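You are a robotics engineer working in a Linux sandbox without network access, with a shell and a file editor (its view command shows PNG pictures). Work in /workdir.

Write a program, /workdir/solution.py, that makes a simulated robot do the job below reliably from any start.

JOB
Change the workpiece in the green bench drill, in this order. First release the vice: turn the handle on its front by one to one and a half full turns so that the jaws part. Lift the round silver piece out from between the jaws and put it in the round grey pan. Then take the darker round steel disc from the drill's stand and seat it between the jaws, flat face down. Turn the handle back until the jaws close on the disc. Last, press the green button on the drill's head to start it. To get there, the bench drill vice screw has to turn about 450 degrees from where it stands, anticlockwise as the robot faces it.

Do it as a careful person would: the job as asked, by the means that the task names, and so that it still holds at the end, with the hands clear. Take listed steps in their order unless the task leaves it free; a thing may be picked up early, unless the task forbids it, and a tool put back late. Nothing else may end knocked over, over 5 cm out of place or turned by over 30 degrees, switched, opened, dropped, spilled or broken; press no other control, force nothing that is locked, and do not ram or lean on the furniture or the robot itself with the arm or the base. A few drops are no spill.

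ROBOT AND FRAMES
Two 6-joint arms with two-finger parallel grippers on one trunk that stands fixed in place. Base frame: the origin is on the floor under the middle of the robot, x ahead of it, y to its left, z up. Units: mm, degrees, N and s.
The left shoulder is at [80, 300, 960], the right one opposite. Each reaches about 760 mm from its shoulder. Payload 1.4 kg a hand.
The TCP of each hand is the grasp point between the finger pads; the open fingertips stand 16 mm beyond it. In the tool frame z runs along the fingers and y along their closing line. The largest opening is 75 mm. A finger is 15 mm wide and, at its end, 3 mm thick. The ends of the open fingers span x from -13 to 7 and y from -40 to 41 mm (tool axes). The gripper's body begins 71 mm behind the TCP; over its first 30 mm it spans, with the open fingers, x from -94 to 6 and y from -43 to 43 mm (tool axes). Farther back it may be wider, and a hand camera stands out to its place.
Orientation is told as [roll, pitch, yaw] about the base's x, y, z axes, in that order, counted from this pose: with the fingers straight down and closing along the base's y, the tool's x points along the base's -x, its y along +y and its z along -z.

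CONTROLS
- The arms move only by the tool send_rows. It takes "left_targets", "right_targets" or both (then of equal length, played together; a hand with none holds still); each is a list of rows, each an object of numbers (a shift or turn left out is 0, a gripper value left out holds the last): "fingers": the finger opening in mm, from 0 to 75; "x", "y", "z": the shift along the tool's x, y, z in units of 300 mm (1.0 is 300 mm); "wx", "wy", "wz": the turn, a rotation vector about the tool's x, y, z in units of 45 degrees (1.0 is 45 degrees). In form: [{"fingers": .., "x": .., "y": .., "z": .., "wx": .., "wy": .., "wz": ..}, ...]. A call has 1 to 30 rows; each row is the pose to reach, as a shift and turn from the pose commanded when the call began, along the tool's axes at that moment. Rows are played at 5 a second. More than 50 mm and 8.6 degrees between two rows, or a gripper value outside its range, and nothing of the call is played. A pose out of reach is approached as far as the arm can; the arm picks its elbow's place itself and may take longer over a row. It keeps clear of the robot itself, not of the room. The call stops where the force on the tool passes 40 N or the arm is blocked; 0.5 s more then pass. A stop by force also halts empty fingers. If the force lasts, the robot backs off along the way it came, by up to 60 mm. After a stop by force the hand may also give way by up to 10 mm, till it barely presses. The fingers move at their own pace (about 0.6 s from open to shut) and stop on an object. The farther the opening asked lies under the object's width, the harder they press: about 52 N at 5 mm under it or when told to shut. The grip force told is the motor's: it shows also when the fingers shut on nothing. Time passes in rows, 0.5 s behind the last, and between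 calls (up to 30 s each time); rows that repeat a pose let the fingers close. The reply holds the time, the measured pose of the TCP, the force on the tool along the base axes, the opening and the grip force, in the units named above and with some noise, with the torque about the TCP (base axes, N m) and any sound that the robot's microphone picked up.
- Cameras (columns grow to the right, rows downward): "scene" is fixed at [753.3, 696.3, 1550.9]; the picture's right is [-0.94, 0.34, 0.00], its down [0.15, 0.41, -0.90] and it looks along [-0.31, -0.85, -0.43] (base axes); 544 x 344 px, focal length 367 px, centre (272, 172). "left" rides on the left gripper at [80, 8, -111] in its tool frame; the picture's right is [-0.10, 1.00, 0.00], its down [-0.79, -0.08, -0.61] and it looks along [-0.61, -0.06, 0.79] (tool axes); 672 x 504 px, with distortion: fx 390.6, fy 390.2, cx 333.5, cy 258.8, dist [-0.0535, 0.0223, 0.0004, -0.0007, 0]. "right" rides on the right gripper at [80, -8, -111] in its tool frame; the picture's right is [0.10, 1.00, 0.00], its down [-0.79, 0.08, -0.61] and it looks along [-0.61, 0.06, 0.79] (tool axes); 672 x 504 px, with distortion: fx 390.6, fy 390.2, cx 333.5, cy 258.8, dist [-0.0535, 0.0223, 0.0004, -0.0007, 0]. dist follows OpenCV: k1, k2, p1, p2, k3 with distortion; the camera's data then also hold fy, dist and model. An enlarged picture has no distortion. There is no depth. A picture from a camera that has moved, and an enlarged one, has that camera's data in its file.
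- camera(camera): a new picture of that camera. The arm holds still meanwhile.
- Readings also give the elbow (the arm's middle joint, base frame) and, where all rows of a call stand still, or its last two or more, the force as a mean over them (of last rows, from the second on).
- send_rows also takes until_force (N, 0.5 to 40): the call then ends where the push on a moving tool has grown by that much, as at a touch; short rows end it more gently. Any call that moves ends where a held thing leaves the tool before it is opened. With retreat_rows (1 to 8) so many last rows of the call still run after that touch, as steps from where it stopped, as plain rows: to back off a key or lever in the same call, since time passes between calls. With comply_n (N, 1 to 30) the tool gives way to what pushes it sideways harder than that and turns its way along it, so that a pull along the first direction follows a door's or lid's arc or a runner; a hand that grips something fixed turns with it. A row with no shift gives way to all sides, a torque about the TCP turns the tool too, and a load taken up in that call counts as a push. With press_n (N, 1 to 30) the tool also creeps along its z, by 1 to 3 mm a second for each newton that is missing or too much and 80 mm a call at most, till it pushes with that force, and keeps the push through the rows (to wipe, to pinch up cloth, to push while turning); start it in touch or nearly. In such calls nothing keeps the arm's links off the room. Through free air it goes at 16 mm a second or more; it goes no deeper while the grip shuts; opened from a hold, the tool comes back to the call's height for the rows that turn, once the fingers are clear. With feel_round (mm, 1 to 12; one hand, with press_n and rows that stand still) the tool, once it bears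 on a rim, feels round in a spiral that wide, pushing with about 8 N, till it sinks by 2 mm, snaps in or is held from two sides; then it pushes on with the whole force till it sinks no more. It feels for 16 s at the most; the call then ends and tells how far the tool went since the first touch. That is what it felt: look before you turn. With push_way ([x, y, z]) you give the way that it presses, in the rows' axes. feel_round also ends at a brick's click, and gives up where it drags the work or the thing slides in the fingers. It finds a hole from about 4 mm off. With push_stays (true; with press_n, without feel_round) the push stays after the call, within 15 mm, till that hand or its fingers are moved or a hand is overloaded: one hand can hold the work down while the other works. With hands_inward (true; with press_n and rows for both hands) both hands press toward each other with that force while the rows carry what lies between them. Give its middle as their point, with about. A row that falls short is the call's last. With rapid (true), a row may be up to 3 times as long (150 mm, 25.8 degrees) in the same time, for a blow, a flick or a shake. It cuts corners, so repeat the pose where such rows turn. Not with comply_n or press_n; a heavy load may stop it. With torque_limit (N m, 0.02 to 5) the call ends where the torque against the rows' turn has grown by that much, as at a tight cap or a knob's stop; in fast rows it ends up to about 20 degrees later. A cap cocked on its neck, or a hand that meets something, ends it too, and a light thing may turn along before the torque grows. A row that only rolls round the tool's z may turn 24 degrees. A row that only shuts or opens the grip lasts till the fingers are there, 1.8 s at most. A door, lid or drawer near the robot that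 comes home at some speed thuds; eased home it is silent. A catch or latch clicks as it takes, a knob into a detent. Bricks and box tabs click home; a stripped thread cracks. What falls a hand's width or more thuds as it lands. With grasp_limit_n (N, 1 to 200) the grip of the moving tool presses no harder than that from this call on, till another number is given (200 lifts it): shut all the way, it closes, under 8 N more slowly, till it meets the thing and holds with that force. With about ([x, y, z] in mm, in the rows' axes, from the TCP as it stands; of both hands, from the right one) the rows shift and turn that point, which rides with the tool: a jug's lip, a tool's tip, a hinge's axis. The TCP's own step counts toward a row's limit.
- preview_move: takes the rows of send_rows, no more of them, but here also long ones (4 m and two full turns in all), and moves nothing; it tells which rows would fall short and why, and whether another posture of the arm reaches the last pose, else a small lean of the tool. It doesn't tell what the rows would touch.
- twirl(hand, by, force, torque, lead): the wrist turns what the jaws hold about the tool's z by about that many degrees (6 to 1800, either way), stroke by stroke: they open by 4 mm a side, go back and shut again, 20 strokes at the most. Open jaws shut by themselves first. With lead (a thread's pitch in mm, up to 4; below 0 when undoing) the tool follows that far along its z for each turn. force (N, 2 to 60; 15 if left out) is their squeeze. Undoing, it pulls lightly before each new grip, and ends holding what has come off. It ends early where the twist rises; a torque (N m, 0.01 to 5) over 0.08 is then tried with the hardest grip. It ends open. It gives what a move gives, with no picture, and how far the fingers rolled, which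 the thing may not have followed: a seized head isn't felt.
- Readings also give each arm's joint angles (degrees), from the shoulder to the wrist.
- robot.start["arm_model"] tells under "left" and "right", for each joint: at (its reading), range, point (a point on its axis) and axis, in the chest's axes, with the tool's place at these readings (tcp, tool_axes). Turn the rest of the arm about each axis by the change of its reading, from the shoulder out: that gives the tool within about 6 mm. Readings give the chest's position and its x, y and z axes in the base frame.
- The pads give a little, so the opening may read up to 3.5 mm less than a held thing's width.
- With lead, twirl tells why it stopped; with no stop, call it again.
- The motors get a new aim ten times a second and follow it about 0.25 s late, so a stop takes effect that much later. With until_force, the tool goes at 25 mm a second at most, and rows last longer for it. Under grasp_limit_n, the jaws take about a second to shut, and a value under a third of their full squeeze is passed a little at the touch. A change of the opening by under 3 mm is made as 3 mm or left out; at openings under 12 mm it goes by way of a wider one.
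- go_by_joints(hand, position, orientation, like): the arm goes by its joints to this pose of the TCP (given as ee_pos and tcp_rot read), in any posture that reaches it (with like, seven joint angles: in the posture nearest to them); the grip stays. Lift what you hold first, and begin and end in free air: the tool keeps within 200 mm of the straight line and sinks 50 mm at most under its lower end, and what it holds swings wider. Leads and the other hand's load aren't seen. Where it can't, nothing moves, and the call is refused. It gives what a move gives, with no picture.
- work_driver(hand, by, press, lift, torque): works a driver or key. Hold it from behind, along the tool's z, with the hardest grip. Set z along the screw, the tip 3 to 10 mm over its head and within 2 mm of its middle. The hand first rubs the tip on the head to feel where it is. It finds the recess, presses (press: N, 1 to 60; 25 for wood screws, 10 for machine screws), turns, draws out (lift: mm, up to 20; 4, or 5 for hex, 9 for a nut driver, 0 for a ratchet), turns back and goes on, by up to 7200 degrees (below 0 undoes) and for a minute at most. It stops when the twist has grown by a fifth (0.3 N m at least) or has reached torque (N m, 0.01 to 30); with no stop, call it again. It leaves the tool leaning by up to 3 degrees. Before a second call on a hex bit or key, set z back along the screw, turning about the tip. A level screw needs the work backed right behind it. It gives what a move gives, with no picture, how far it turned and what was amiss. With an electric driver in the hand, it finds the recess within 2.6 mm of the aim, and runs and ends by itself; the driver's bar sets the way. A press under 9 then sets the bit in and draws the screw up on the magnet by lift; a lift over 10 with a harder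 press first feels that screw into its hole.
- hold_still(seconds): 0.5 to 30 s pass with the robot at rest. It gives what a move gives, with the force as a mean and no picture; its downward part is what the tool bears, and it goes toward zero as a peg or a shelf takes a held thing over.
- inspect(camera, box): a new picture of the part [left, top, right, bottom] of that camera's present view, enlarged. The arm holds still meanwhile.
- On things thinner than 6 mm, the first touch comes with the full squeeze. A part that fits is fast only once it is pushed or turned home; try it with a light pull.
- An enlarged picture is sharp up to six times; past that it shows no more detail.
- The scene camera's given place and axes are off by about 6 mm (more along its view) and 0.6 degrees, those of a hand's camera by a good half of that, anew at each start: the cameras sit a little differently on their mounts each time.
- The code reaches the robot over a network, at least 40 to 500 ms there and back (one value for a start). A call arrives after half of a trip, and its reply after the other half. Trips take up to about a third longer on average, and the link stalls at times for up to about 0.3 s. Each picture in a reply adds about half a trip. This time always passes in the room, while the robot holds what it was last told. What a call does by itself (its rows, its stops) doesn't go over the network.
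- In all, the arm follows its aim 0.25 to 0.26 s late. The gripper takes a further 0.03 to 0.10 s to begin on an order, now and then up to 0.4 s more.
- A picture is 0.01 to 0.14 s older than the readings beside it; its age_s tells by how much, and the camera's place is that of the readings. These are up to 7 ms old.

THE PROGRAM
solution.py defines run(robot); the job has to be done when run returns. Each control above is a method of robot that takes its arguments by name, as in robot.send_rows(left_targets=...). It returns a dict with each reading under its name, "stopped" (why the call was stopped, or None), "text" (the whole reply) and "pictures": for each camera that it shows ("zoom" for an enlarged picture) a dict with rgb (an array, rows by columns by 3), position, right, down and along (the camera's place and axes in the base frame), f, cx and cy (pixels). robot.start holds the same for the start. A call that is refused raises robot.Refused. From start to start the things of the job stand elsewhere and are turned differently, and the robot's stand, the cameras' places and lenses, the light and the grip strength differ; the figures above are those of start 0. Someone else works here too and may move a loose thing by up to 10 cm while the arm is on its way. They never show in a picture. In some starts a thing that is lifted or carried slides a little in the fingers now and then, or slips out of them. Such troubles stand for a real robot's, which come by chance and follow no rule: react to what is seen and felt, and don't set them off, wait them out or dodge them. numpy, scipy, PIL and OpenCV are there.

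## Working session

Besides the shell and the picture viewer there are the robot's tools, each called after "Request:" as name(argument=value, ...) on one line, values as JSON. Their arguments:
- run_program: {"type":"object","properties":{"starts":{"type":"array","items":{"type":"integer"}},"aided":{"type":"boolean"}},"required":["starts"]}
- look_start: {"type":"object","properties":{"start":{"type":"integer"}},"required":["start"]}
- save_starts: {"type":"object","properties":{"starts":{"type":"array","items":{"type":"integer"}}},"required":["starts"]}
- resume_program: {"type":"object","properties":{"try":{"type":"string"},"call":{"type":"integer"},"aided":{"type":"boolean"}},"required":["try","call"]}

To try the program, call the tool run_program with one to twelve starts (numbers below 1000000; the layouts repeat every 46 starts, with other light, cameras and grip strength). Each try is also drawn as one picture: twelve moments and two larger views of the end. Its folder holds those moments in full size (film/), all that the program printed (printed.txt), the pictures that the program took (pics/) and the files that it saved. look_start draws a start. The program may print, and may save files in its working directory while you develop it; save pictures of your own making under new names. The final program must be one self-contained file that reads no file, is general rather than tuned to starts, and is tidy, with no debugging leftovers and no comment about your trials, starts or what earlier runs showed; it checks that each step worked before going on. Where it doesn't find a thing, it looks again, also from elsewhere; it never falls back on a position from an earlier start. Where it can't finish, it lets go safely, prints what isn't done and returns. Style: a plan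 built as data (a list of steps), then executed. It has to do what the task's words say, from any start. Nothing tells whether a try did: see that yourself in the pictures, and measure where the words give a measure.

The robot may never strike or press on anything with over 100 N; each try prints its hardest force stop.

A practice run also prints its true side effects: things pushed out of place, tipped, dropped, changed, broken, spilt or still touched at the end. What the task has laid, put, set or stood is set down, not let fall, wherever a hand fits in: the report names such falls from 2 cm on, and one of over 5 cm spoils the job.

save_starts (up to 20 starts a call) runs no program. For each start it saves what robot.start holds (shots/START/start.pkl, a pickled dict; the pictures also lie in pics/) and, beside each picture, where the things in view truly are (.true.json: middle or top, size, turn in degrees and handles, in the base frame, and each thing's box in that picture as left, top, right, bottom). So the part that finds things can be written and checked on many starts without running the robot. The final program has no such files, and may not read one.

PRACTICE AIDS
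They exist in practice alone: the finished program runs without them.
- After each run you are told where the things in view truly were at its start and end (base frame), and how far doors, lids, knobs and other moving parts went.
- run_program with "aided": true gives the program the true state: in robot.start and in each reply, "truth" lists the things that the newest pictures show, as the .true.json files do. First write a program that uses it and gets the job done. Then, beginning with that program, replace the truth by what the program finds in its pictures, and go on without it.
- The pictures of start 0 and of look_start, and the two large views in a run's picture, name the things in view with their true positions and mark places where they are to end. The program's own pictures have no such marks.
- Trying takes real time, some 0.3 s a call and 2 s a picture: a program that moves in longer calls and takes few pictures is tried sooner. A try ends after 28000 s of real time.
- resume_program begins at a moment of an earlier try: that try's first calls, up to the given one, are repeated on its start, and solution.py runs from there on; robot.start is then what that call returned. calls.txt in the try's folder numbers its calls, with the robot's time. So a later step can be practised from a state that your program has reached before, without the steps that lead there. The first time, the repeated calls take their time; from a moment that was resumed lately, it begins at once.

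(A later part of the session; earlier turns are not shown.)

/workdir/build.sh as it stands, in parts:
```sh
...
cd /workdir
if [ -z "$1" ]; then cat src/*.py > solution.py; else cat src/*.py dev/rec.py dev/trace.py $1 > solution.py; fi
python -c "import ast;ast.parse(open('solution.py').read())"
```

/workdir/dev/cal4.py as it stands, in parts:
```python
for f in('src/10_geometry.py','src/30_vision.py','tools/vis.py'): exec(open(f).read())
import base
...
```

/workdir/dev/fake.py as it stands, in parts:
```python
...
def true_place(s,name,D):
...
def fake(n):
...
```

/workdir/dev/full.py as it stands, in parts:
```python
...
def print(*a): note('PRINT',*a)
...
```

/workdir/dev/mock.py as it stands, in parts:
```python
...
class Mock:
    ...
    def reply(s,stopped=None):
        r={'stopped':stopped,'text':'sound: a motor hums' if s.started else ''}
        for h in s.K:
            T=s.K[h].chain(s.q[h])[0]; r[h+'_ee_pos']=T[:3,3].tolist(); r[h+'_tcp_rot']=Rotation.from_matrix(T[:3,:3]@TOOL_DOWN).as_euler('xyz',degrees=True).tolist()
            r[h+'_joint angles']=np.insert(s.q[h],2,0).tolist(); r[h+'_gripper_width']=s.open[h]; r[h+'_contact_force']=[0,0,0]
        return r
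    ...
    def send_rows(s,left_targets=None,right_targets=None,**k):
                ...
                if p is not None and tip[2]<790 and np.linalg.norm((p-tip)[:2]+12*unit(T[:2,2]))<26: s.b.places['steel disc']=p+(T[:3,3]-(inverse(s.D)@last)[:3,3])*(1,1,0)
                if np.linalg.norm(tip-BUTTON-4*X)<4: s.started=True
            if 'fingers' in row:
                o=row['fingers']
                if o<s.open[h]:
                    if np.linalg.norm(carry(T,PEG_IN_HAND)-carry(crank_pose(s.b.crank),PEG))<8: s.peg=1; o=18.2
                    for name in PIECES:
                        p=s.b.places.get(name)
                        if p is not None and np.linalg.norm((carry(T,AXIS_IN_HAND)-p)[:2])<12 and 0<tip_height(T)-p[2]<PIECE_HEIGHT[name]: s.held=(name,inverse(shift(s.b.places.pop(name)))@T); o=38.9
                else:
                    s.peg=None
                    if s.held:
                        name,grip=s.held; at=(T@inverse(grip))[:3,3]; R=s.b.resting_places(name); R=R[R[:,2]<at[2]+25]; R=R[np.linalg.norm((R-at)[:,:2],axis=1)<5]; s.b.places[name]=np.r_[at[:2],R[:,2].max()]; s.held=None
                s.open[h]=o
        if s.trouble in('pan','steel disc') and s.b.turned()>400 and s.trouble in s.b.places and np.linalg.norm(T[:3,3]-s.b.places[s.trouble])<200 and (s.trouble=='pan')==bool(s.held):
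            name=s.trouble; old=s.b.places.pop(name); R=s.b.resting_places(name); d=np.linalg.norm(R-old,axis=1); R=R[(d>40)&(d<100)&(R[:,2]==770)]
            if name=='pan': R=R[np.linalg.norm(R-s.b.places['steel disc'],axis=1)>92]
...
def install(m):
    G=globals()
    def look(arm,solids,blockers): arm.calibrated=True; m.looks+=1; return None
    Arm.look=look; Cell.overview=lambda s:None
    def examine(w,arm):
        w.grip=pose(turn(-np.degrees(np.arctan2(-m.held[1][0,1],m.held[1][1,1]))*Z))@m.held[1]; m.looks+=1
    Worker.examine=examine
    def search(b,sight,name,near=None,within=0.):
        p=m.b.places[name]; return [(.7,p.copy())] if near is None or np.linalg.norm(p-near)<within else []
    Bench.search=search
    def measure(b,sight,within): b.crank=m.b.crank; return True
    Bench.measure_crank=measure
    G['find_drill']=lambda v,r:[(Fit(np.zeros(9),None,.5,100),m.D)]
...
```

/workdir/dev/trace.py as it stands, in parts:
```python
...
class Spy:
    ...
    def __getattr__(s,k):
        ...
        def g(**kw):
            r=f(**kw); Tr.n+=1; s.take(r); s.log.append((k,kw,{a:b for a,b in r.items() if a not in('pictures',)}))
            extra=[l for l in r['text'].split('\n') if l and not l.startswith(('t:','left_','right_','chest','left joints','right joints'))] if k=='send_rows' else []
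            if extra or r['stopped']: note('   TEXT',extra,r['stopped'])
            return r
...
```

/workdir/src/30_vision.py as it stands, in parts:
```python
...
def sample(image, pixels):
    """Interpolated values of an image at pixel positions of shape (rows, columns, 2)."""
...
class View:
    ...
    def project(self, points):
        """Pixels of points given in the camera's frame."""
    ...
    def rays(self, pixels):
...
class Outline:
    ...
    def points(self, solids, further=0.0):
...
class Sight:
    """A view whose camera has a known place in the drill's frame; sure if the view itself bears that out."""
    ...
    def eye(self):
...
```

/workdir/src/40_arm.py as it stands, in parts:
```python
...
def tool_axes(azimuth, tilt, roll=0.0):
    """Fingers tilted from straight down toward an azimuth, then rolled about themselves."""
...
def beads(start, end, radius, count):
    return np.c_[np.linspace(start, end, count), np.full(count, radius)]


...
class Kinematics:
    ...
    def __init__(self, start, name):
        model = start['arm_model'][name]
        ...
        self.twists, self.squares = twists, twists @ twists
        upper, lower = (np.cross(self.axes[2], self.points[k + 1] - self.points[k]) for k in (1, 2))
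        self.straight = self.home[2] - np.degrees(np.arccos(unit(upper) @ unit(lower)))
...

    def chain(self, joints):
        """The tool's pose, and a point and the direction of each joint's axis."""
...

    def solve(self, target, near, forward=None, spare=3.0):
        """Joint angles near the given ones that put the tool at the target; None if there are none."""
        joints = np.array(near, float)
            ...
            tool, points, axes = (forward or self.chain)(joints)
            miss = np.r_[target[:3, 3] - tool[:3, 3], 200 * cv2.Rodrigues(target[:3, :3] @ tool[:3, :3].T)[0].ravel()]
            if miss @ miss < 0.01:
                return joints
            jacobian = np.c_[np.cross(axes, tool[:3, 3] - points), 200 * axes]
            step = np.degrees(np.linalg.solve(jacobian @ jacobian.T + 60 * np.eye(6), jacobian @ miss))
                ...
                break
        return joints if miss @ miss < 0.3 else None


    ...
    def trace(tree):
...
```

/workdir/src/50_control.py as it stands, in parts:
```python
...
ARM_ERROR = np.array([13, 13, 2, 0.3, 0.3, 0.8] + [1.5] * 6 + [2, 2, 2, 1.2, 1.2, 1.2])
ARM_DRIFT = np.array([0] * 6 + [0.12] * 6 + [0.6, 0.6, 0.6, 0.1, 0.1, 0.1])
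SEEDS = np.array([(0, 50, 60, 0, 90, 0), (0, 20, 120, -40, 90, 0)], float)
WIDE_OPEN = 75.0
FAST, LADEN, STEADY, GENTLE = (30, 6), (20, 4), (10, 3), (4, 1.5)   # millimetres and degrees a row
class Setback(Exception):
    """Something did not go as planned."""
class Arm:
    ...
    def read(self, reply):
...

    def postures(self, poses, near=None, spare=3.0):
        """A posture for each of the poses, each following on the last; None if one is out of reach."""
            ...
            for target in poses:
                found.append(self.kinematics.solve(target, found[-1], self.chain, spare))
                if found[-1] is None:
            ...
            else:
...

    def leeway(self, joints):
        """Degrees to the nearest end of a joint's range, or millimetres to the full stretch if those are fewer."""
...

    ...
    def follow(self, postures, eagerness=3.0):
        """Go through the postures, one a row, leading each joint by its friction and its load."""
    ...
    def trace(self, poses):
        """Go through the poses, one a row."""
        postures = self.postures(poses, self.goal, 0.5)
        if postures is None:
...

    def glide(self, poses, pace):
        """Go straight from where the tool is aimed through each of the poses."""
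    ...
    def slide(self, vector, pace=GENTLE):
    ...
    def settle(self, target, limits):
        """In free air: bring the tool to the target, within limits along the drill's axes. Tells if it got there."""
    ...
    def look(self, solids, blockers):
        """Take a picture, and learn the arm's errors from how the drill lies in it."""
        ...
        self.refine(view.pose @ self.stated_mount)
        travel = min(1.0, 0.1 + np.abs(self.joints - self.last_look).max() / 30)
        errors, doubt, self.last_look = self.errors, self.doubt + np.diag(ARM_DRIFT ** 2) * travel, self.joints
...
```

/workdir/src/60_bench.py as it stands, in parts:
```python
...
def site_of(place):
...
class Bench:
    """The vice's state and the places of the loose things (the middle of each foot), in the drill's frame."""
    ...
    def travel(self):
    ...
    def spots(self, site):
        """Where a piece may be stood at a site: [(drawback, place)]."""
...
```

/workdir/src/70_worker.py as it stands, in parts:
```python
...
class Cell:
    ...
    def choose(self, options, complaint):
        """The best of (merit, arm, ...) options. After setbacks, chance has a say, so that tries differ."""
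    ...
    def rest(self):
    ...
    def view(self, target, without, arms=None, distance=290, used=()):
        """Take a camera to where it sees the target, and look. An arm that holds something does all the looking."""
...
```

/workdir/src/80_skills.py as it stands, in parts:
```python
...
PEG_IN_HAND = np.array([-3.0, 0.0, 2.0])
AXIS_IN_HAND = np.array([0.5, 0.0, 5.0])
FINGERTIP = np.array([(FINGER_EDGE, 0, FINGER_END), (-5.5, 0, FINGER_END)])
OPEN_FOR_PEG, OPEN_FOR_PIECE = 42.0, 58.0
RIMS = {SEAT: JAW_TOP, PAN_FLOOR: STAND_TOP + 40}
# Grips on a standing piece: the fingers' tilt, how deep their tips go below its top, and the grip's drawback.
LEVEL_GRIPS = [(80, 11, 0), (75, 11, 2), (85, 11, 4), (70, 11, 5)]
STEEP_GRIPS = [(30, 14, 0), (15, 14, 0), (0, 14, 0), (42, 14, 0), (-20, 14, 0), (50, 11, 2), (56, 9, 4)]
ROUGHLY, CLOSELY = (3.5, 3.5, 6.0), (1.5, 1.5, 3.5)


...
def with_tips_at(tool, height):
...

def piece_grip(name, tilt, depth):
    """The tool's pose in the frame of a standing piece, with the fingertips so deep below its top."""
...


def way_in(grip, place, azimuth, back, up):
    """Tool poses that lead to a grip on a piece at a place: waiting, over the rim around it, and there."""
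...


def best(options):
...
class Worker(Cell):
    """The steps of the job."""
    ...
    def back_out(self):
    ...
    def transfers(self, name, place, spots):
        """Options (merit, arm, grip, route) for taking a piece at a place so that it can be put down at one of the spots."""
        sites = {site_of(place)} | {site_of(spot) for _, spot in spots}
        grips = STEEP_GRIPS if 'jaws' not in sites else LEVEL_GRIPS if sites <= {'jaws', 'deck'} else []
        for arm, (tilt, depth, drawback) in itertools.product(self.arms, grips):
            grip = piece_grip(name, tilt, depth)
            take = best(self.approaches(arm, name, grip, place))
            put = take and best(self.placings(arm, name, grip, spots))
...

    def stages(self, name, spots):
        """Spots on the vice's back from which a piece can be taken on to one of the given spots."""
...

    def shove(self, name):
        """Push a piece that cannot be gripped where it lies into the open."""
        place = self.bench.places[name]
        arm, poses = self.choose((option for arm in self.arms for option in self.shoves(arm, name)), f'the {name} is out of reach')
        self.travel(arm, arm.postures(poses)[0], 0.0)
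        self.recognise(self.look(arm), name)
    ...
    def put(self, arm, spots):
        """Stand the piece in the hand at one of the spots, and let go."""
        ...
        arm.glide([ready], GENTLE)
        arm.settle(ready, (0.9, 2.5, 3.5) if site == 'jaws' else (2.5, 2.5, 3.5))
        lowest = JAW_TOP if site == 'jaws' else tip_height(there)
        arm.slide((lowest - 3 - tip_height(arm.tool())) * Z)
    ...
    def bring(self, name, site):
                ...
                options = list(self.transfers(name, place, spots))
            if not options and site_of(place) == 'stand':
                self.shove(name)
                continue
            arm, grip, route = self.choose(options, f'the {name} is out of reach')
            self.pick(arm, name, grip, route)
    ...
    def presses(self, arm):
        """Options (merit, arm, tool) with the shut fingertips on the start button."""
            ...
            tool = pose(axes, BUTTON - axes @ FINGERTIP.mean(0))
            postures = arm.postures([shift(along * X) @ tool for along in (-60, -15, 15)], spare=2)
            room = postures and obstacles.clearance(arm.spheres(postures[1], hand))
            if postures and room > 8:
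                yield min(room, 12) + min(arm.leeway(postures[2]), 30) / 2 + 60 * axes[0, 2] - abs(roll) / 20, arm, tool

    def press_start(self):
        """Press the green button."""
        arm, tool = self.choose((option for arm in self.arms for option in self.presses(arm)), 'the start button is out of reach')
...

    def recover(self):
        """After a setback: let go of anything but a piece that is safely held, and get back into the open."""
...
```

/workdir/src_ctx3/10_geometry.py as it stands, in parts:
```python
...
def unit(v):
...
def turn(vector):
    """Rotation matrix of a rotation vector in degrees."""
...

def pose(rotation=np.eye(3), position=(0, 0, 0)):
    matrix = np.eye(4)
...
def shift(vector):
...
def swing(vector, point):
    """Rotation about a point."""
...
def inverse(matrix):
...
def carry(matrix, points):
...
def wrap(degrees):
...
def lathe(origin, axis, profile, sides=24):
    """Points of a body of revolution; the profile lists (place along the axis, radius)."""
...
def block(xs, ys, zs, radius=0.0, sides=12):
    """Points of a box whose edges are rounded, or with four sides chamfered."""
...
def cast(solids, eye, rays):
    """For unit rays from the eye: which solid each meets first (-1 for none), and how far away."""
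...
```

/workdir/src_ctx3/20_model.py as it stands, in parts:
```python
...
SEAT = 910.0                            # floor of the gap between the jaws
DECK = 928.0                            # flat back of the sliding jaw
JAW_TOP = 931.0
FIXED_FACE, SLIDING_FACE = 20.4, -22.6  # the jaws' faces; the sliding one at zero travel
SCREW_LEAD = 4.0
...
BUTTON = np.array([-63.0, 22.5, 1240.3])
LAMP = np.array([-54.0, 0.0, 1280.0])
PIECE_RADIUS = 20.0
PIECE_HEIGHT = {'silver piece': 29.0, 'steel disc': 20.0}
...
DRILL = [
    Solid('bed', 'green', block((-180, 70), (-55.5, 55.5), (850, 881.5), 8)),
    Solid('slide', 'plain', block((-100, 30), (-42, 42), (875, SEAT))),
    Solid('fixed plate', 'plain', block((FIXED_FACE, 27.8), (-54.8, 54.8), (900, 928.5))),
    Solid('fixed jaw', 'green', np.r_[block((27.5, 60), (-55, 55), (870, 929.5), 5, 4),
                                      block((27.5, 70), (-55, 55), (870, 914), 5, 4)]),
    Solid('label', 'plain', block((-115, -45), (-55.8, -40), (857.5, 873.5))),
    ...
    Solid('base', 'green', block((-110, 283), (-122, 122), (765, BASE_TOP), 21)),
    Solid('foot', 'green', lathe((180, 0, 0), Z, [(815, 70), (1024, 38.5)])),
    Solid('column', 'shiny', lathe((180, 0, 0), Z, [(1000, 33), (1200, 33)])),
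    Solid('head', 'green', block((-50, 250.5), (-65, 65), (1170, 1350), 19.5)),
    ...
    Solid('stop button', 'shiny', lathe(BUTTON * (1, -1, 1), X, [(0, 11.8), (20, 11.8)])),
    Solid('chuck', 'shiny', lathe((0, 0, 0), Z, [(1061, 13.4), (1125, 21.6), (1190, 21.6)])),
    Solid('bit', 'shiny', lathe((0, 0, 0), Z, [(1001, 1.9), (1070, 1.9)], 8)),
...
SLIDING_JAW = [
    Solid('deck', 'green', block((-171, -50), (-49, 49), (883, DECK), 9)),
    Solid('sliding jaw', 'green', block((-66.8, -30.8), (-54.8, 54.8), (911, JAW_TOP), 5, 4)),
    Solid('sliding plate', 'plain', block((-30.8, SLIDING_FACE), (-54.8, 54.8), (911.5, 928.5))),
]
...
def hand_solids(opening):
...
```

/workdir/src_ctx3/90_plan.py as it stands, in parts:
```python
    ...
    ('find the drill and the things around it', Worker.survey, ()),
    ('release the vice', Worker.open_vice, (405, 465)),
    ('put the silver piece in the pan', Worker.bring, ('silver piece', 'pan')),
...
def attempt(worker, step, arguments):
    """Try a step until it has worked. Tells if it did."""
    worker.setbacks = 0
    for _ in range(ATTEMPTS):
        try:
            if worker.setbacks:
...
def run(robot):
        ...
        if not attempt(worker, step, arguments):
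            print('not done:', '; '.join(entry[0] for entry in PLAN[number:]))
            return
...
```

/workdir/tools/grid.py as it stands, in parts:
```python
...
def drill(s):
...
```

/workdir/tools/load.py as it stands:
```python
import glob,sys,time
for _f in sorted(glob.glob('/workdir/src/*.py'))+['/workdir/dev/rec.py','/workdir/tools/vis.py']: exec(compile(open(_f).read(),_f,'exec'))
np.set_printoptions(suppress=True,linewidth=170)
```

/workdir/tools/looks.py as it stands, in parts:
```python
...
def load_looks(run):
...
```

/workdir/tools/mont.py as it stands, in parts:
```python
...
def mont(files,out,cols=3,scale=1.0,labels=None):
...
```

View /workdir/v/a.png

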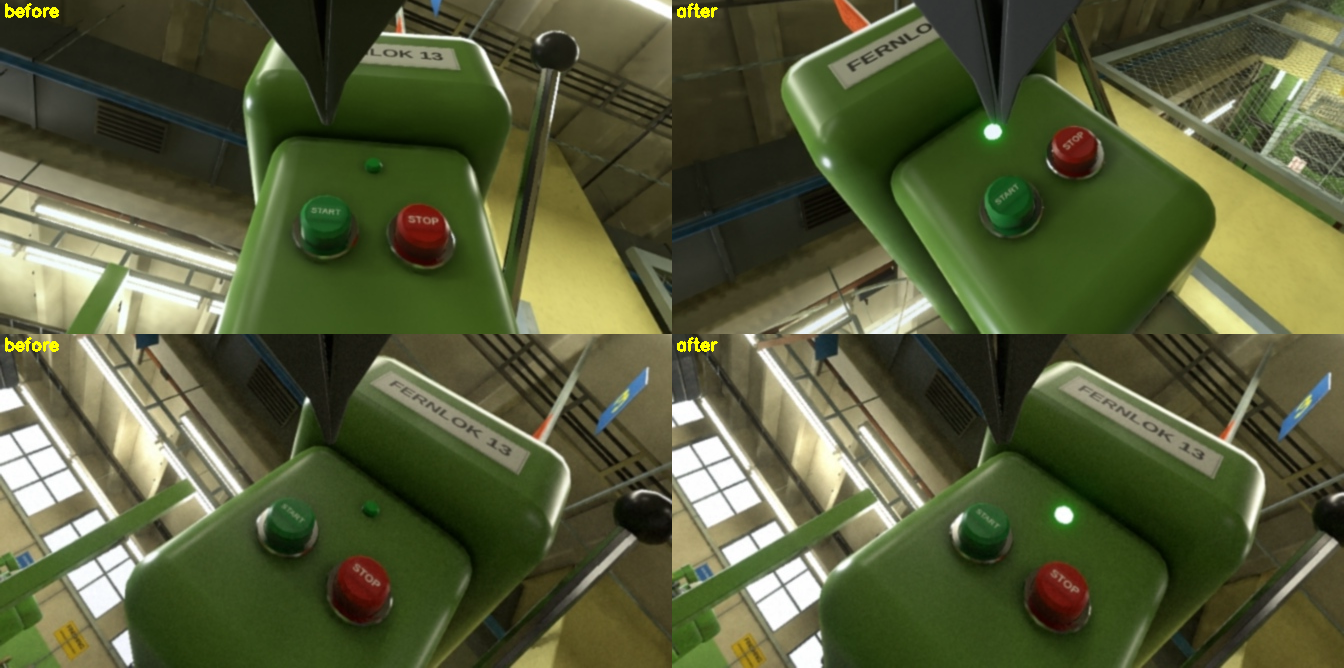

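```bash
cd /workdir && python - <<'E'
def sub(path, old, new, count=1):
    s=open(path).read(); assert s.count(old)>=1, (path, old); open(path,'w').write(s.replace(old,new,count))
p='src/20_model.py'
sub(p,"FIXED_FACE, SLIDING_FACE = 20.4, -22.6","FIXED_FACE, SLIDING_FACE = 20.5, -22.5")
sub(p,"block((-180, 70), (-55.5, 55.5), (850, 881.5), 8)","block((-180, 70), (-55.5, 55.5), (850, 881), 8)")
sub(p,"block((-100, 30), (-42, 42), (875, SEAT))","block((-50.2, 19.2), (-42.2, 42.2), (875, SEAT))")
sub(p,"block((FIXED_FACE, 27.8), (-54.8, 54.8), (900, 928.5))","block((FIXED_FACE, 26.8), (-55.1, 55.1), (900.8, 929))")
sub(p,'''block((27.5, 60), (-55, 55), (870, 929.5), 5, 4),
                                      block((27.5, 70), (-55, 55), (870, 914), 5, 4)]''','''block((27.5, 57.5), (-55.2, 55.2), (870, 929.9), 4, 4),
                                      block((27.5, 69.8), (-55.2, 55.2), (870, 912.8), 4, 4)]''')
sub(p,"lathe((180, 0, 0), Z, [(815, 70), (1024, 38.5)])","lathe((180.3, 0, 0), Z, [(815, 67), (1018.5, 39.4)])")
sub(p,"lathe((180, 0, 0), Z, [(1000, 33), (1200, 33)])","lathe((180.3, 0, 0), Z, [(1000, 33.3), (1200, 33.3)])")
sub(p,"[(1061, 13.4), (1125, 21.6), (1190, 21.6)]","[(1060.7, 13.3), (1125, 21.2), (1190, 21.2)]")
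sub(p,"block((-171, -50), (-49, 49), (883, DECK), 9)","block((-170.9, -48.7), (-48.5, 48.5), (884, DECK), 7.6)")
sub(p,"block((-66.8, -30.8), (-54.8, 54.8), (911, JAW_TOP), 5, 4)","block((-67.7, -30.5), (-55.2, 55.2), (910.9, 932), 6, 4)")
sub(p,"block((-30.8, SLIDING_FACE), (-54.8, 54.8), (911.5, 928.5))","block((-30.7, SLIDING_FACE), (-54.3, 54.3), (911, 929.1))")

p='src/40_arm.py'
sub(p,'''    def solve(self, target, near, forward=None, spare=3.0):
        """Joint angles near the given ones that put the tool at the target; None if there are none."""''',
'''    def solve(self, target, near, forward=None, spare=3.0, slack=0.5):
        """Joint angles near the given ones that put the tool within the slack of the target; None if there are none."""''')
sub(p,"return joints if miss @ miss < 0.3 else None","return joints if miss @ miss < slack ** 2 else None")
p='src/50_control.py'
sub(p,"def postures(self, poses, near=None, spare=3.0):","def postures(self, poses, near=None, spare=3.0, slack=0.5):")
sub(p,"found[-1], self.chain, spare))","found[-1], self.chain, spare, slack))")
sub(p,'''        """Go through the poses, one a row."""
        postures = self.postures(poses, self.goal, 0.5)''','''        """Go through the poses, one a row, or as near to them as the arm can stretch."""
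        postures = self.postures(poses, self.goal, 0.5, 12.0)''')
sub(p,"[0.12] * 6 + [0.6, 0.6, 0.6, 0.1, 0.1, 0.1]","[0.16] * 6 + [0.8, 0.8, 0.8, 0.1, 0.1, 0.1]")
sub(p,"min(1.0, 0.1 + np.abs","min(1.0, 0.3 + np.abs")

p='src/80_skills.py'
sub(p,"AXIS_IN_HAND = np.array([0.5, 0.0, 5.0])\n","")
s=open(p).read()
a=s.index('# Grips on a standing piece'); b=s.index('ROUGHLY, CLOSELY')
s=s[:a]+'''# Grips on a standing piece: the fingers' tilt and the grip's drawback; for steep ones also how high the tips are over its foot.
LEVEL_GRIPS = [(80, 0), (75, 2), (85, 4), (70, 5)]
STEEP_GRIPS = [(30, 0, 5), (15, 0, 5), (0, 0, 5), (42, 0, 5), (-20, 0, 5), (50, 1, 5), (56, 2, 5), (50, 2, 8), (56, 3, 11)]
'''+s[b:]
s=s.replace("(1.5, 1.5, 3.5)\n","(1.5, 1.5, 2.5)\n")
a=s.index('def piece_grip('); b=s.index('def way_in(')
s=s[:a]+'''def piece_grip(tilt, height, along):
    """The tool's pose in the frame of a standing piece, whose axis crosses the fingers so far along them."""
    axes = tool_axes(0, tilt)
    return with_tips_at(pose(axes, -axes @ (0.5, 0, along)), height)


def piece_grips(name, sites):
    """The grips [(drawback, pose)] that may serve at all of the sites. The less of the piece they hold, the worse."""
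    top = PIECE_HEIGHT[name]
    if 'jaws' not in sites:
        return [(drawback + 2.5 * max(0, 15 + height - top), piece_grip(tilt, height, 8.5)) for tilt, drawback, height in STEEP_GRIPS]
    return [(drawback, piece_grip(tilt, top - 11.5, 5.0)) for tilt, drawback in LEVEL_GRIPS if sites <= {'jaws', 'deck'}]


'''+s[b:]
s=s.replace('''        grips = STEEP_GRIPS if 'jaws' not in sites else LEVEL_GRIPS if sites <= {'jaws', 'deck'} else []
        for arm, (tilt, depth, drawback) in itertools.product(self.arms, grips):
            grip = piece_grip(name, tilt, depth)
''','''        for arm, (drawback, grip) in itertools.product(self.arms, piece_grips(name, sites)):
''')
s=s.replace('''        arm.settle(ready, (0.9, 2.5, 3.5) if site == 'jaws' else (2.5, 2.5, 3.5))
''','''        arm.settle(ready, (2.5, 2.5, 3.5))
        if site == 'jaws':
            self.look(arm)
            arm.settle(ready, (1.0, 2.5, 3.5))
''')
a=s.index('    def press_start('); b=s.index('    def recover(')
s=s[:a]+'''    def running(self, sight):
        """Tells if the pilot lamp on the drill's head shines."""
        pixels = sight.view.project(carry(sight.to_camera, lathe(LAMP, X, [(0, 1.0), (0, 2.5), (0, 4.0)], 8)))
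        return np.mean(sample(sight.view.rgb, pixels[None]).min(2) > 170) > 0.3

    def press_start(self):
        """Press the green button until it clicks, and see that the lamp is on."""
        arm, tool = self.choose((option for arm in self.arms for option in self.presses(arm)), 'the start button is out of reach')
        waiting = shift(-75 * X) @ tool
        self.travel(arm, arm.postures([waiting])[0], 0.0)
        if self.running(self.look(arm)):
            return
        arm.settle(waiting, ROUGHLY)
        self.way_out = [waiting]
        arm.glide([shift(-14 * X) @ tool], STEADY)
        self.look(arm)
        arm.settle(shift(-8 * X) @ tool, (3.0, 2.0, 2.5))
        for _ in range(16):
            arm.slide(2 * X)
            if 'click' in str(arm.reply.get('heard')) or arm.tool()[0, 3] > tool[0, 3] + 14:
                break
        self.back_out()
        if not self.running(self.look(arm)):
            raise Setback('the drill has not started')

'''+s[b:]
s=s.replace("for along in (-60, -15, 15)], spare=2)","for along in (-75, -15, 15)], spare=2)")
s+='''
    def give_up(self):
        """Put down what the hand holds, and draw the arms back."""
        for arm in self.arms:
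            if arm.held:
                self.put(arm, self.bench.spots('deck'))
        self.rest()
'''
open(p,'w').write(s)
p='src/90_plan.py'
sub(p,"(405, 465)","(425, 475)")
sub(p,'''            print('not done:',''','''            worker.setbacks = 0
            attempt(worker, Worker.give_up, ())
            print('not done:',''')
sub('dev/mock.py',"carry(T,AXIS_IN_HAND)","carry(T,(.5,0,6))")
E
python - <<'E'
exec(open('/workdir/tools/looks.py').read().split("if __name__")[0])
for run,idx in (('017_start8',(58,60,62)),('017_start0',(46,48,50,52,54,56,58))):
    A=load_looks(run)
    for i in idx:
        s=A[i]['sight']; px=s.view.project(carry(s.to_camera,lathe(LAMP,X,[(0,1.),(0,2.5),(0,4.)],8))); v=sample(s.view.rgb,px[None]).min(2)
        print(run,i,np.percentile(v,[10,50,90]).round(),Worker.running(None,s))
print(pickle.load(open('runs/017_start8/log.pkl','rb'))[282][2]['heard'])
E
export OMP_NUM_THREADS=1; sed -i 's/return f.{m\[1\].name\[0\]}{m\[0\]:.0f} t{tilt} /return f'"'"'{m[1].name[0]}{m[0]:.0f} t{tilt} h{tip_height(m[2]):.0f} /' dev/plan1.py; (python dev/plan1.py 0 5 8 19 > v/p1.txt &  python dev/plan1.py 17 28 31 39 > v/p2.txt; wait); cat v/p1.txt v/p2.txt
```

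```text
017_start8 58 [ 3. 10. 20.] False
017_start8 60 [ 48.  67. 198.] False
017_start8 62 [ 62. 229. 237.] True
017_start0 46 [ 3.  9. 25.] False
017_start0 48 [117. 250. 253.] True
017_start0 50 [162. 247. 250.] True
017_start0 52 [104. 231. 236.] True
017_start0 54 [109. 236. 238.] True
017_start0 56 [ 79. 247. 254.] True
017_start0 58 [ 51.  99. 227.] False
click
0 r45 t75 h18 (45, 70, 4)>-121(45, 70, 4) | r45 t50 h8 (30, 70, 4)>-211(0, 110, 4) | r49 t50 h5 (45, 110, 4)>-121(30, 70, 4) | r46 t75 h8 (45, 70, 4)>-3(45, 70, 4) 84
5 r48 t80 h18 (90, 70, 4)>-121(45, 70, 4) | r51 t42 h5 (45, 70, 4)>-181(60, 70, 4) | shove l37 to [-295.  -15.] | l47 t56 h5 (30, 45, 45)>-121(-60, 70, 4) | r49 t80 h8 (45, 70, 4)>-3(90, 70, 4) 108
8 l45 t80 h18 (-45, 70, 4)>-121(-90, 70, 4) | r45 t50 h8 (-15, 70, 4)>-221(60, 70, 4) | shove l36 to [-180.  104.] | l44 t50 h5 (-60, 110, 4)>-121(-60, 70, 4) | l46 t75 h8 (-90, 70, 4)>-3(-75, 70, 4) 95
19 r24 t85 h18 (45, 70, 4)>-121(75, 70, 4) | r25 t56 h11 (45, 70, 4)>-195(75, 110, 4) | l35 t56 h5 (-30, 110, 4)>-146(0, 70, 4) | r26 t85 h8 (75, 70, 4)>-3(45, 70, 4) 53
17 l49 t80 h18 (-90, 70, 4)>-121(-105, 70, 4) | r35 t56 h11 (-45, 70, 4)>-266(-15, 110, 4) | l31 t50 h5 (-90, 110, 4)>-121(-90, 70, 4) | l50 t80 h8 (-75, 70, 4)>-3(-90, 70, 4) 75
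28 r45 t75 h18 (45, 70, 4)>-121(45, 70, 4) | r51 t42 h5 (30, 70, 4)>-294(15, 70, 4) | l8 t56 h11 (-75, 110, 4)>-146(-30, 70, 4) | r46 t75 h8 (30, 70, 4)>-3(45, 70, 4) 65
31 l49 t80 h18 (-90, 70, 4)>-121(-105, 70, 4) | r41 t50 h8 (-30, 70, 4)>-247(-15, 110, 4) | l37 t50 h5 (-90, 110, 4)>-121(-90, 70, 4) | l50 t80 h8 (-75, 70, 4)>-3(-90, 70, 4) 79
39 r49 t80 h18 (90, 70, 4)>-121(45, 70, 4) | r34 t50 h5 (60, 45, 45)>-186(90, 110, 4) | l42 t56 h5 (0, 110, 4)>-146(30, 70, 4) | r50 t80 h8 (45, 70, 4)>-3(90, 70, 4) 59
```

```bash
cd /workdir && python - <<'E'
exec(open('/workdir/tools/looks.py').read().split("if __name__")[0])
ims=[];lab=[];A_=[];b_=[]
for run,idx in (('017_start8',(58,60,62)),('017_start0',(46,48,50,54,56,58))):
    A=load_looks(run)
    for i in idx:
        s=A[i]['sight']; p=s.view.project(carry(s.to_camera,LAMP)); k=3
        im=cv2.warpAffine(s.view.rgb,np.array([[k,0,100-k*(p[0]-.5)],[0,k,100-k*(p[1]-.5)]]),(200,200)).clip(0,255).astype('u1')[...,::-1].copy()
        m=im.min(2)>200
        if m.sum()>1200 and i not in(58,60):
            yy,xx=np.nonzero(m); q=p+(np.array([xx.mean(),yy.mean()])-100)/k; r=inverse(s.to_camera)[:3,:3]@s.view.rays(q[None])[0]; M=np.eye(3)-np.outer(r,r); A_.append(M); b_.append(M@s.eye())
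        for q in s.view.project(carry(s.to_camera,lathe(LAMP,X,[(0,4.)],8))): cv2.circle(im,tuple(np.round((q-p)*k+100).astype(int).tolist()),1,(0,0,255),-1)
        ims.append(im[::-1,::-1].copy()); lab.append(i)
mont(ims,'/workdir/v/a.png',5,1,lab); print(np.linalg.solve(sum(A_),sum(b_)))
E
```

```text
[ -51.93020617   -0.02940626 1284.86865127]
```

View /workdir/v/a.png

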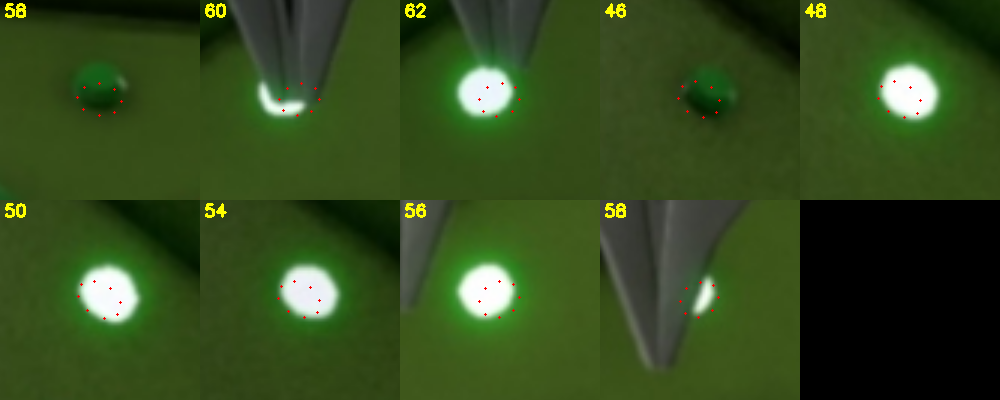

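```bash
cd /workdir && python - <<'E'
def sub(path, old, new, count=1):
    s=open(path).read(); assert s.count(old)>=1, (path, old); open(path,'w').write(s.replace(old,new,count))
sub('src/20_model.py',"LAMP = np.array([-54.0, 0.0, 1280.0])","LAMP = np.array([-52.0, 0.0, 1285.0])")
p='src/80_skills.py'
sub(p,'''            if postures and room > 8:
                yield min(room, 12) + min(arm.leeway(postures[2]), 30) / 2 + 60 * axes[0, 2] - abs(roll) / 20, arm, tool
''','''            if postures and room > 8:
                lamp = carry(inverse(shift(-75 * X) @ tool), lathe(LAMP, X, [(0, 12)], 8))
                hidden = np.mean(cast(hand_solids(0.0), arm.camera, unit(lamp - arm.camera))[0] >= 0)
                yield min(room, 12) + min(arm.leeway(postures[2]), 30) / 2 + 60 * axes[0, 2] - abs(roll) / 20 - 60 * hidden, arm, tool
''')
sub(p,'''            if not options and site_of(place) == 'stand':
                self.shove(name)
                continue
''','''            if site_of(place) == 'stand' and not any(option[0] > FAIR for option in options):
                shoves = [option for arm in self.arms for option in self.shoves(arm, name)]
                if shoves:
                    self.shove(name, *self.choose(shoves, ''))
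                    continue
''')
sub(p,'''    def shove(self, name):
        """Push a piece that cannot be gripped where it lies into the open."""
        place = self.bench.places[name]
        arm, poses = self.choose((option for arm in self.arms for option in self.shoves(arm, name)), f'the {name} is out of reach')
''','''    def shove(self, name, arm, poses):
        """Push a piece that cannot be gripped well where it lies into the open."""
        place = self.bench.places[name]
''')
sub(p,"ROUGHLY, CLOSELY","FAIR = 18                               # the merit of a transfer that is worth making\nROUGHLY, CLOSELY")
sub('dev/trace.py',"not l.startswith(('t:',","not l.startswith(('stops so far','t:',")
sub('dev/mock.py',"'text':'sound: a motor hums' if s.started else ''}","'text':'','heard':'click' if s.started else None}")
sub('dev/mock.py',"    Worker.examine=examine\n","    Worker.examine=examine; Worker.running=lambda w,s:m.started\n    Bench.check=lambda b,sight,name,place,within:(.7,m.b.places[name].copy(),1) if np.linalg.norm(m.b.places[name]-place)<within else (0,place,1)\n")
sub('dev/mock.py',"m.looks+=1; return None","m.looks+=1; return Sight(None,arm.mount@inverse(arm.tool()),[])")
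sub('dev/mock.py',"Cell.overview=lambda s:None","Cell.overview=lambda s:s.scene")
E
export OMP_NUM_THREADS=1; (python dev/mock.py 28 19 > v/p1.txt &  python dev/mock.py pan 17 disc 2 > v/p2.txt; wait); cat v/p1.txt v/p2.txt; ./build.sh dev/full.py
```

```text
28 {'silver': 'pan', 'steel ': 'stand'} most 462 gap 48.1 started False calls 122 looks 40 worst (5.5, 89) cpu 216 ['setback: the steel disc is out of reach', 'setback: the steel disc is out of reach', 'setback: the steel disc is out of reach', 'setback: the steel disc is out of reach', 'setback: the steel disc is out of reach', 'setback: the steel disc is out of reach', 'setback: the steel disc is out of reach', 'not done: seat the steel disc between the jaws; close the jaws on the disc; start the drill; draw the hands back']
19 {'silver': 'pan', 'steel ': 'jaws'} most 460 gap 40.0 started True calls 204 looks 50 worst (-4.3, 83) cpu 75 []
17 {'silver': 'pan', 'steel ': 'jaws'} most 432 gap 40.0 started True calls 215 looks 58 worst (-1.2, 89) cpu 94 ['   moved pan [-266. -115.  770.] to [-259.  -39.  770.]', 'setback: the pan is no longer where it was']
2 {'silver': 'pan', 'steel ': 'jaws'} most 467 gap 40.0 started True calls 221 looks 55 worst (14.4, 68) cpu 113 ['   moved steel disc [-317.   51.  770.] to [-259.  101.  770.]']
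```

```bash
cd /workdir && export OMP_NUM_THREADS=1; python - <<'E' 2>&1 | cut -c1-150 | grep -v "^$" | head -40
exec(open('/workdir/dev/fake.py').read())
import cProfile,pstats
w=fake(28); b=w.bench; b.crank+=462; print(b.places, drill(28)[:3,3], [carry(a.frame,a.kinematics.points[1]) for a in w.arms])
b.places['silver piece']=np.r_[b.places['pan'][:2],774]
def f():
    sp=list(w.stages('steel disc',b.spots('jaws'))); print(sp); print(best(w.transfers('steel disc',b.places['steel disc'],sp)))
    print(len([o for a in w.arms for o in w.shoves(a,'steel disc')]))
cProfile.run('f()','/tmp/prof'); pstats.Stats('/tmp/prof').sort_stats('cumtime').print_stats(16)
k=w.arms[0].kinematics; print(k.points,k.axes,k.tool[:3,3])
E
```

```text
{'silver piece': array([ -2.,  -0., 910.]), 'steel disc': array([-219.,   66.,  770.]), 'pan': array([-294.,  -92.,  770.])} [ 729. -128.    0.] [arra
[(0, array([-121.,    0.,  928.])), (3, array([-146.,    0.,  928.])), (3, array([-100.,    0.,  928.]))]
(np.float64(8.495338008877354), <__main__.Arm object at 0x7f13b8dd9be0>, array([[-1.,  0.,  1., -7.],
       [ 0.,  1.,  0.,  0.],
       [-1.,  0., -1., 25.],
       [ 0.,  0.,  0.,  1.]]), (np.int64(-75), 110, 4))
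40
Sun Jan  3 01:43:18 2027    /tmp/prof
         30774916 function calls (30741842 primitive calls) in 23.145 seconds
   Ordered by: cumulative time
   List reduced from 240 to 16 due to restriction <16>
   ncalls  tottime  percall  cumtime  percall filename:lineno(function)
        1    0.000    0.000   23.145   23.145 {built-in method builtins.exec}
        1    0.000    0.000   23.145   23.145 <string>:1(<module>)
        1    0.000    0.000   23.145   23.145 <stdin>:5(f)
 3745/253    0.002    0.000   17.695    0.070 {built-in method builtins.max}
     71/4    0.000    0.000   17.695    4.424 /workdir/src/80_skills.py:58(best)
       17    0.000    0.000   17.695    1.041 /workdir/src/80_skills.py:180(transfers)
      904    0.018    0.000   17.692    0.020 /workdir/src/80_skills.py:153(approaches)
     3269    0.017    0.000   16.691    0.005 /workdir/src/50_control.py:87(postures)
     9512    2.524    0.000   16.672    0.002 /workdir/src/40_arm.py:73(solve)
        4    0.000    0.000   13.723    3.431 /workdir/src/80_skills.py:189(stages)
      260    0.001    0.000    6.908    0.027 /workdir/src/80_skills.py:175(placings)
       42    0.018    0.000    5.450    0.130 /workdir/src/80_skills.py:196(shoves)
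182676/153198    0.033    0.000    4.572    0.000 {built-in method builtins.min}
   162773    0.622    0.000    4.023    0.000 /workdir/src/50_control.py:59(chain)
     6199    0.046    0.000    3.716    0.001 /workdir/src/80_skills.py:147(room)
[[  60.  300.  919.]
 [  80.  300.  960.]
 [ 199.  299. 1196.]
 [ 441.  298. 1125.]
 [ 481.  298. 1051.]
 [ 441.  298. 1016.]] [[ 0.  0. -1.]
 [ 0.  1.  0.]
 [ 0.  1.  0.]
 [ 0.  1.  0.]
 [ 1. -0.  0.]
 [-0.  0.  1.]] [398. 298. 885.]
```

```bash
cd /workdir && python - <<'E'
exec(open('/workdir/dev/fake.py').read())
seen={}
for n in range(46):
    D=drill(n); yaw=round(np.degrees(np.arctan2(D[1,0],D[0,0])))
    print(n,D[:2,3].round(),yaw,'pan',true_place(n,'drip pan',D)[:2],'disc',true_place(n,'steel billet',D)[:2],end=' | ' if n%2==0 else '\n')
E
```

```text
0 [729. -78.] -20 pan [-211. -126.] disc [-323.  -28.] | 1 [712. 106.] 25 pan [-228.  -85.] disc [-356.   89.]
2 [679. -78.] -20 pan [-240. -139.] disc [-317.   51.] | 3 [729. -78.] -20 pan [-225.  -88.] disc [-236.  140.]
4 [679. -78.] -20 pan [-224.  -70.] disc [-247.   89.] | 5 [679. -28.] -20 pan [-181. -109.] disc [-237.   18.]
6 [729. -78.] -20 pan [-207.  -72.] disc [-340.   92.] | 7 [ 779. -128.] -20 pan [-262.  -83.] disc [-205.  143.]
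8 [712.  36.] 25 pan [-221.  -93.] disc [-214.   46.] | 9 [712.  36.] 25 pan [-266. -106.] disc [-204.   75.]
10 [712.  36.] 25 pan [-261.  -76.] disc [-332.   35.] | 11 [712.  36.] 25 pan [-227. -134.] disc [-216.   28.]
12 [712.  36.] 25 pan [-270. -108.] disc [-324.   60.] | 13 [729. -28.] -20 pan [-268.  -93.] disc [-292.   94.]
14 [712. 106.] 25 pan [-256. -130.] disc [-338.    4.] | 15 [729. -28.] -20 pan [-246. -132.] disc [-286.   92.]
16 [779. -78.] -20 pan [-265. -118.] disc [-335.   64.] | 17 [678. 129.] 70 pan [-266. -115.] disc [-188.   71.]
18 [679. -78.] -20 pan [-238.  -84.] disc [-330.   43.] | 19 [779. -28.] -20 pan [-195.  -63.] disc [-340.   -6.]
20 [712.  36.] 25 pan [-257. -103.] disc [-164.   79.] | 21 [ 679. -128.] -20 pan [-262. -139.] disc [-345.   57.]
22 [729. -78.] -20 pan [-201.  -77.] disc [-318.   98.] | 23 [712.  36.] 25 pan [-222. -114.] disc [-248.   56.]
24 [679. -78.] -20 pan [-270. -106.] disc [-235.  125.] | 25 [779. -78.] -20 pan [-247. -120.] disc [-331.   51.]
26 [779. -78.] -20 pan [-232. -138.] disc [-355.   73.] | 27 [729. -28.] -20 pan [-266. -110.] disc [-330.   93.]
28 [ 729. -128.] -20 pan [-294.  -92.] disc [-219.   66.] | 29 [712.  36.] 25 pan [-200. -121.] disc [-305.  -21.]
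30 [628. 179.] 70 pan [-276.  -91.] disc [-174.   77.] | 31 [578. 229.] 70 pan [-247. -122.] disc [-171.   83.]
32 [ 729. -128.] -20 pan [-262. -103.] disc [-363.   63.] | 33 [712.  36.] 25 pan [-224. -130.] disc [-207.   18.]
34 [729. -78.] -20 pan [-201.  -59.] disc [-347.  -32.] | 35 [729. -28.] -20 pan [-252.  -81.] disc [-302.   78.]
36 [729. -78.] -20 pan [-240. -106.] disc [-312.   82.] | 37 [729. -28.] -20 pan [-218. -119.] disc [-273.   99.]
38 [729. -78.] -20 pan [-238. -103.] disc [-300.   21.] | 39 [ 672. -217.] -65 pan [-186.  -73.] disc [-338.   95.]
40 [779. -78.] -20 pan [-252. -135.] disc [-292.  -11.] | 41 [729. -78.] -20 pan [-265.  -83.] disc [-319.   80.]
42 [ 679. -128.] -20 pan [-216. -102.] disc [-217.  101.] | 43 [729. -78.] -20 pan [-182.  -93.] disc [-303.  -10.]
44 [729. -78.] -20 pan [-236.  -76.] disc [-333.   25.] | 45 [779. -78.] -20 pan [-235. -131.] disc [-346.   -8.]
```

```bash
cd /workdir && python - <<'E'
def sub(path, old, new, count=1):
    s=open(path).read(); assert s.count(old)>=1, (path, old); open(path,'w').write(s.replace(old,new,count))
sub('src/10_geometry.py','''def pose(rotation''','''def cross(a, b):
    """The cross product along the last axis; quicker than numpy's for a few vectors."""
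    return a[..., [1, 2, 0]] * b[..., [2, 0, 1]] - a[..., [2, 0, 1]] * b[..., [1, 2, 0]]


def angle_about(axis, a, b):
    """Degrees by which a has to turn about the axis to point like b."""
    return np.degrees(np.arctan2(axis @ cross(a, b), a @ b - (a @ axis) * (b @ axis)))


def pose(rotation''')
p='src/40_arm.py'
s=open(p).read()
a=s.index("        upper, lower = ("); b=s.index("    def chain(self")
s=s[:a]+'''        self.wrist = self.points[5] + self.axes[5] * (self.axes[5] @ (self.points[4] - self.points[5]))
        self.limbs = np.diff(self.points[1:4], axis=0)
        self.straight = self.home[2] - angle_about(self.axes[2], *self.limbs)
        self.low[2] = max(self.low[2], self.straight)

'''+s[b:]
s=s.replace('''    def solve(self, target, near''','''    def guess(self, target):
        """Nearly the joint angles that put the tool at the target; None if it is too far away."""
        motion, (waist, pitch, _, _, side, roll) = target @ inverse(self.tool), self.axes
        first = angle_about(waist, self.wrist - self.points[0], carry(motion, self.wrist) - self.points[0])
        motion = swing(-first * waist, self.points[0]) @ motion
        pointing = motion[:3, :3] @ roll
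        total = angle_about(pitch, roll, pointing)
        reach = carry(motion, self.wrist) - turn(total * pitch) @ (self.wrist - self.points[3]) - self.points[1]
        upper, lower = np.linalg.norm(self.limbs, axis=1)
        bend = (reach @ reach - upper ** 2 - lower ** 2) / (2 * upper * lower)
        if abs(bend) > 1:
            return None
        third = self.straight + np.degrees(np.arccos(bend)) - self.home[2]
        second = angle_about(pitch, self.limbs[0] + turn(third * pitch) @ self.limbs[1], reach)
        fifth = angle_about(side, roll, turn(-total * pitch) @ pointing)
        sixth = angle_about(roll, side, turn(-fifth * side) @ turn(-total * pitch) @ motion[:3, :3] @ side)
        return wrap(self.home + (first, second, third, total - second - third, fifth, sixth))

    def solve(self, target, near''')
s=s.replace("np.c_[np.cross(axes, tool[:3, 3] - points), 200 * axes]","np.hstack([cross(axes, tool[:3, 3] - points), 200 * axes])")
s=s.replace("miss = np.r_[target[:3, 3] - tool[:3, 3], 200 * cv2.Rodrigues(target[:3, :3] @ tool[:3, :3].T)[0].ravel()]","miss = np.append(target[:3, 3] - tool[:3, 3], 200 * cv2.Rodrigues(target[:3, :3] @ tool[:3, :3].T)[0])")
s=s.replace('''    return np.c_[np.linspace(start, end, count), np.full(count, radius)]''','''    start, end = np.append(start, radius), np.append(end, radius)
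    return start + np.arange(count)[:, None] / max(count - 1, 1) * (end - start)''')
open(p,'w').write(s)
p='src/50_control.py'
s=open(p).read()
s=s.replace("SEEDS = np.array([(0, 50, 60, 0, 90, 0), (0, 20, 120, -40, 90, 0)], float)\n","")
a=s.index("    def postures("); b=s.index("    def leeway(")
s=s[:a]+'''    def postures(self, poses, spare=3.0):
        """A posture for each of the poses, with so many degrees to spare at every joint; None if one is out of reach."""
        kinematics, found = self.kinematics, []
        for target in poses:
            joints = kinematics.guess(inverse(self.frame) @ target @ inverse(self.seat))
            if joints is None:
                return None
            found.append(joints - self.errors[6:12])
            if (found[-1] < kinematics.low + spare).any() or (found[-1] > kinematics.high - spare).any():
                return None
        return found

'''+s[b:]
s=s.replace('''        postures = self.postures(poses, self.goal, 0.5, 12.0)
        if postures is None:
            raise Setback(f'the {self.name} arm cannot follow its way')
        self.follow(postures)
''','''        postures = [self.goal]
        for target in poses:
            postures.append(self.kinematics.solve(target, postures[-1], self.chain, 0.5, 12.0))
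            if postures[-1] is None:
                raise Setback(f'the {self.name} arm cannot follow its way')
        self.follow(postures[1:])
''')
open(p,'w').write(s)
E
grep -n "postures(" src/*.py | grep -v "def "; python - <<'E'
exec(open('/workdir/dev/fake.py').read())
np.set_printoptions(precision=2)
for n in (0,7,33):
  w=fake(n)
  for a in w.arms:
    k=a.kinematics; rng=np.random.default_rng(0); e=[]; t=time.time()
    for i in range(1000):
        q=rng.uniform(np.maximum(k.low+3,(-70,-20,0,-88,15,-118)),np.minimum(k.high-3,(70,100,150,88,165,118))); T=k.chain(q)[0]; g=k.guess(T)
        if np.linalg.norm(carry(T@inverse(k.tool),k.wrist)[:2]-k.points[0][:2])<100 or (carry(T@inverse(k.tool),k.wrist)-k.points[0])[:2]@turn(-q[0]*Z)[:2,0]<0: continue
        e.append(np.r_[np.abs(g-q).max(),np.linalg.norm(k.chain(g)[0][:3,3]-T[:3,3])] if g is not None else (99,99))
    print(n,a.name,k.straight.round(2),np.percentile(e,[50,90,99,100],axis=0).T.ravel(),time.time()-t)
E
```

```text
src/70_worker.py:72:            postures = arm.postures([pose(axes, eye - axes @ arm.camera)], spare=8)
src/80_skills.py:82:                postures = arm.postures([drawn_back(grip, 60), grip], posture, spare=7)
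src/80_skills.py:100:        self.travel(arm, arm.postures([drawn_back(peg_grip(bench.crank, tilt, roll), 60)])[0], OPEN_FOR_PEG)
src/80_skills.py:160:            postures = arm.postures([there, over], spare=4)
src/80_skills.py:164:                outer = arm.postures(between(over, waiting, 25, 10), postures[1], 4)
src/80_skills.py:208:                postures = arm.postures(poses[1:2], spare=4)
src/80_skills.py:210:                    postures = arm.postures(poses[:1] + [step for pair in zip(poses, poses[1:]) for step in between(*pair, 25, 10)], spare=4)
src/80_skills.py:217:        self.travel(arm, arm.postures(poses)[0], 0.0)
src/80_skills.py:234:        self.travel(arm, arm.postures(way_in(grip, bench.places[name], *route)[::-1])[-1], OPEN_FOR_PIECE)
src/80_skills.py:272:        self.travel(arm, arm.postures(way_in(self.grip, spot, *route)[::-1])[-1])
src/80_skills.py:342:            postures = arm.postures([shift(along * X) @ tool for along in (-75, -15, 15)], spare=2)
src/80_skills.py:358:        self.travel(arm, arm.postures([waiting])[0], 0.0)
0 left 13.73 [0.01 0.03 0.12 0.29 0.04 0.06 0.07 0.08] 0.18774962425231934
0 right 13.77 [  0.01   0.02   0.11 180.     0.02   0.04   0.04   0.04] 0.1768341064453125
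7 left 13.76 [0.   0.01 0.03 0.04 0.01 0.02 0.03 0.03] 0.18662524223327637
7 right 13.75 [  0.     0.01   0.02 180.     0.     0.01   0.01   0.01] 0.19350600242614746
33 left 13.76 [0.01 0.02 0.08 0.24 0.02 0.04 0.04 0.04] 0.18726897239685059
33 right 13.76 [  0.01   0.04   0.22 180.     0.04   0.08   0.09   0.09] 0.17543864250183105
```

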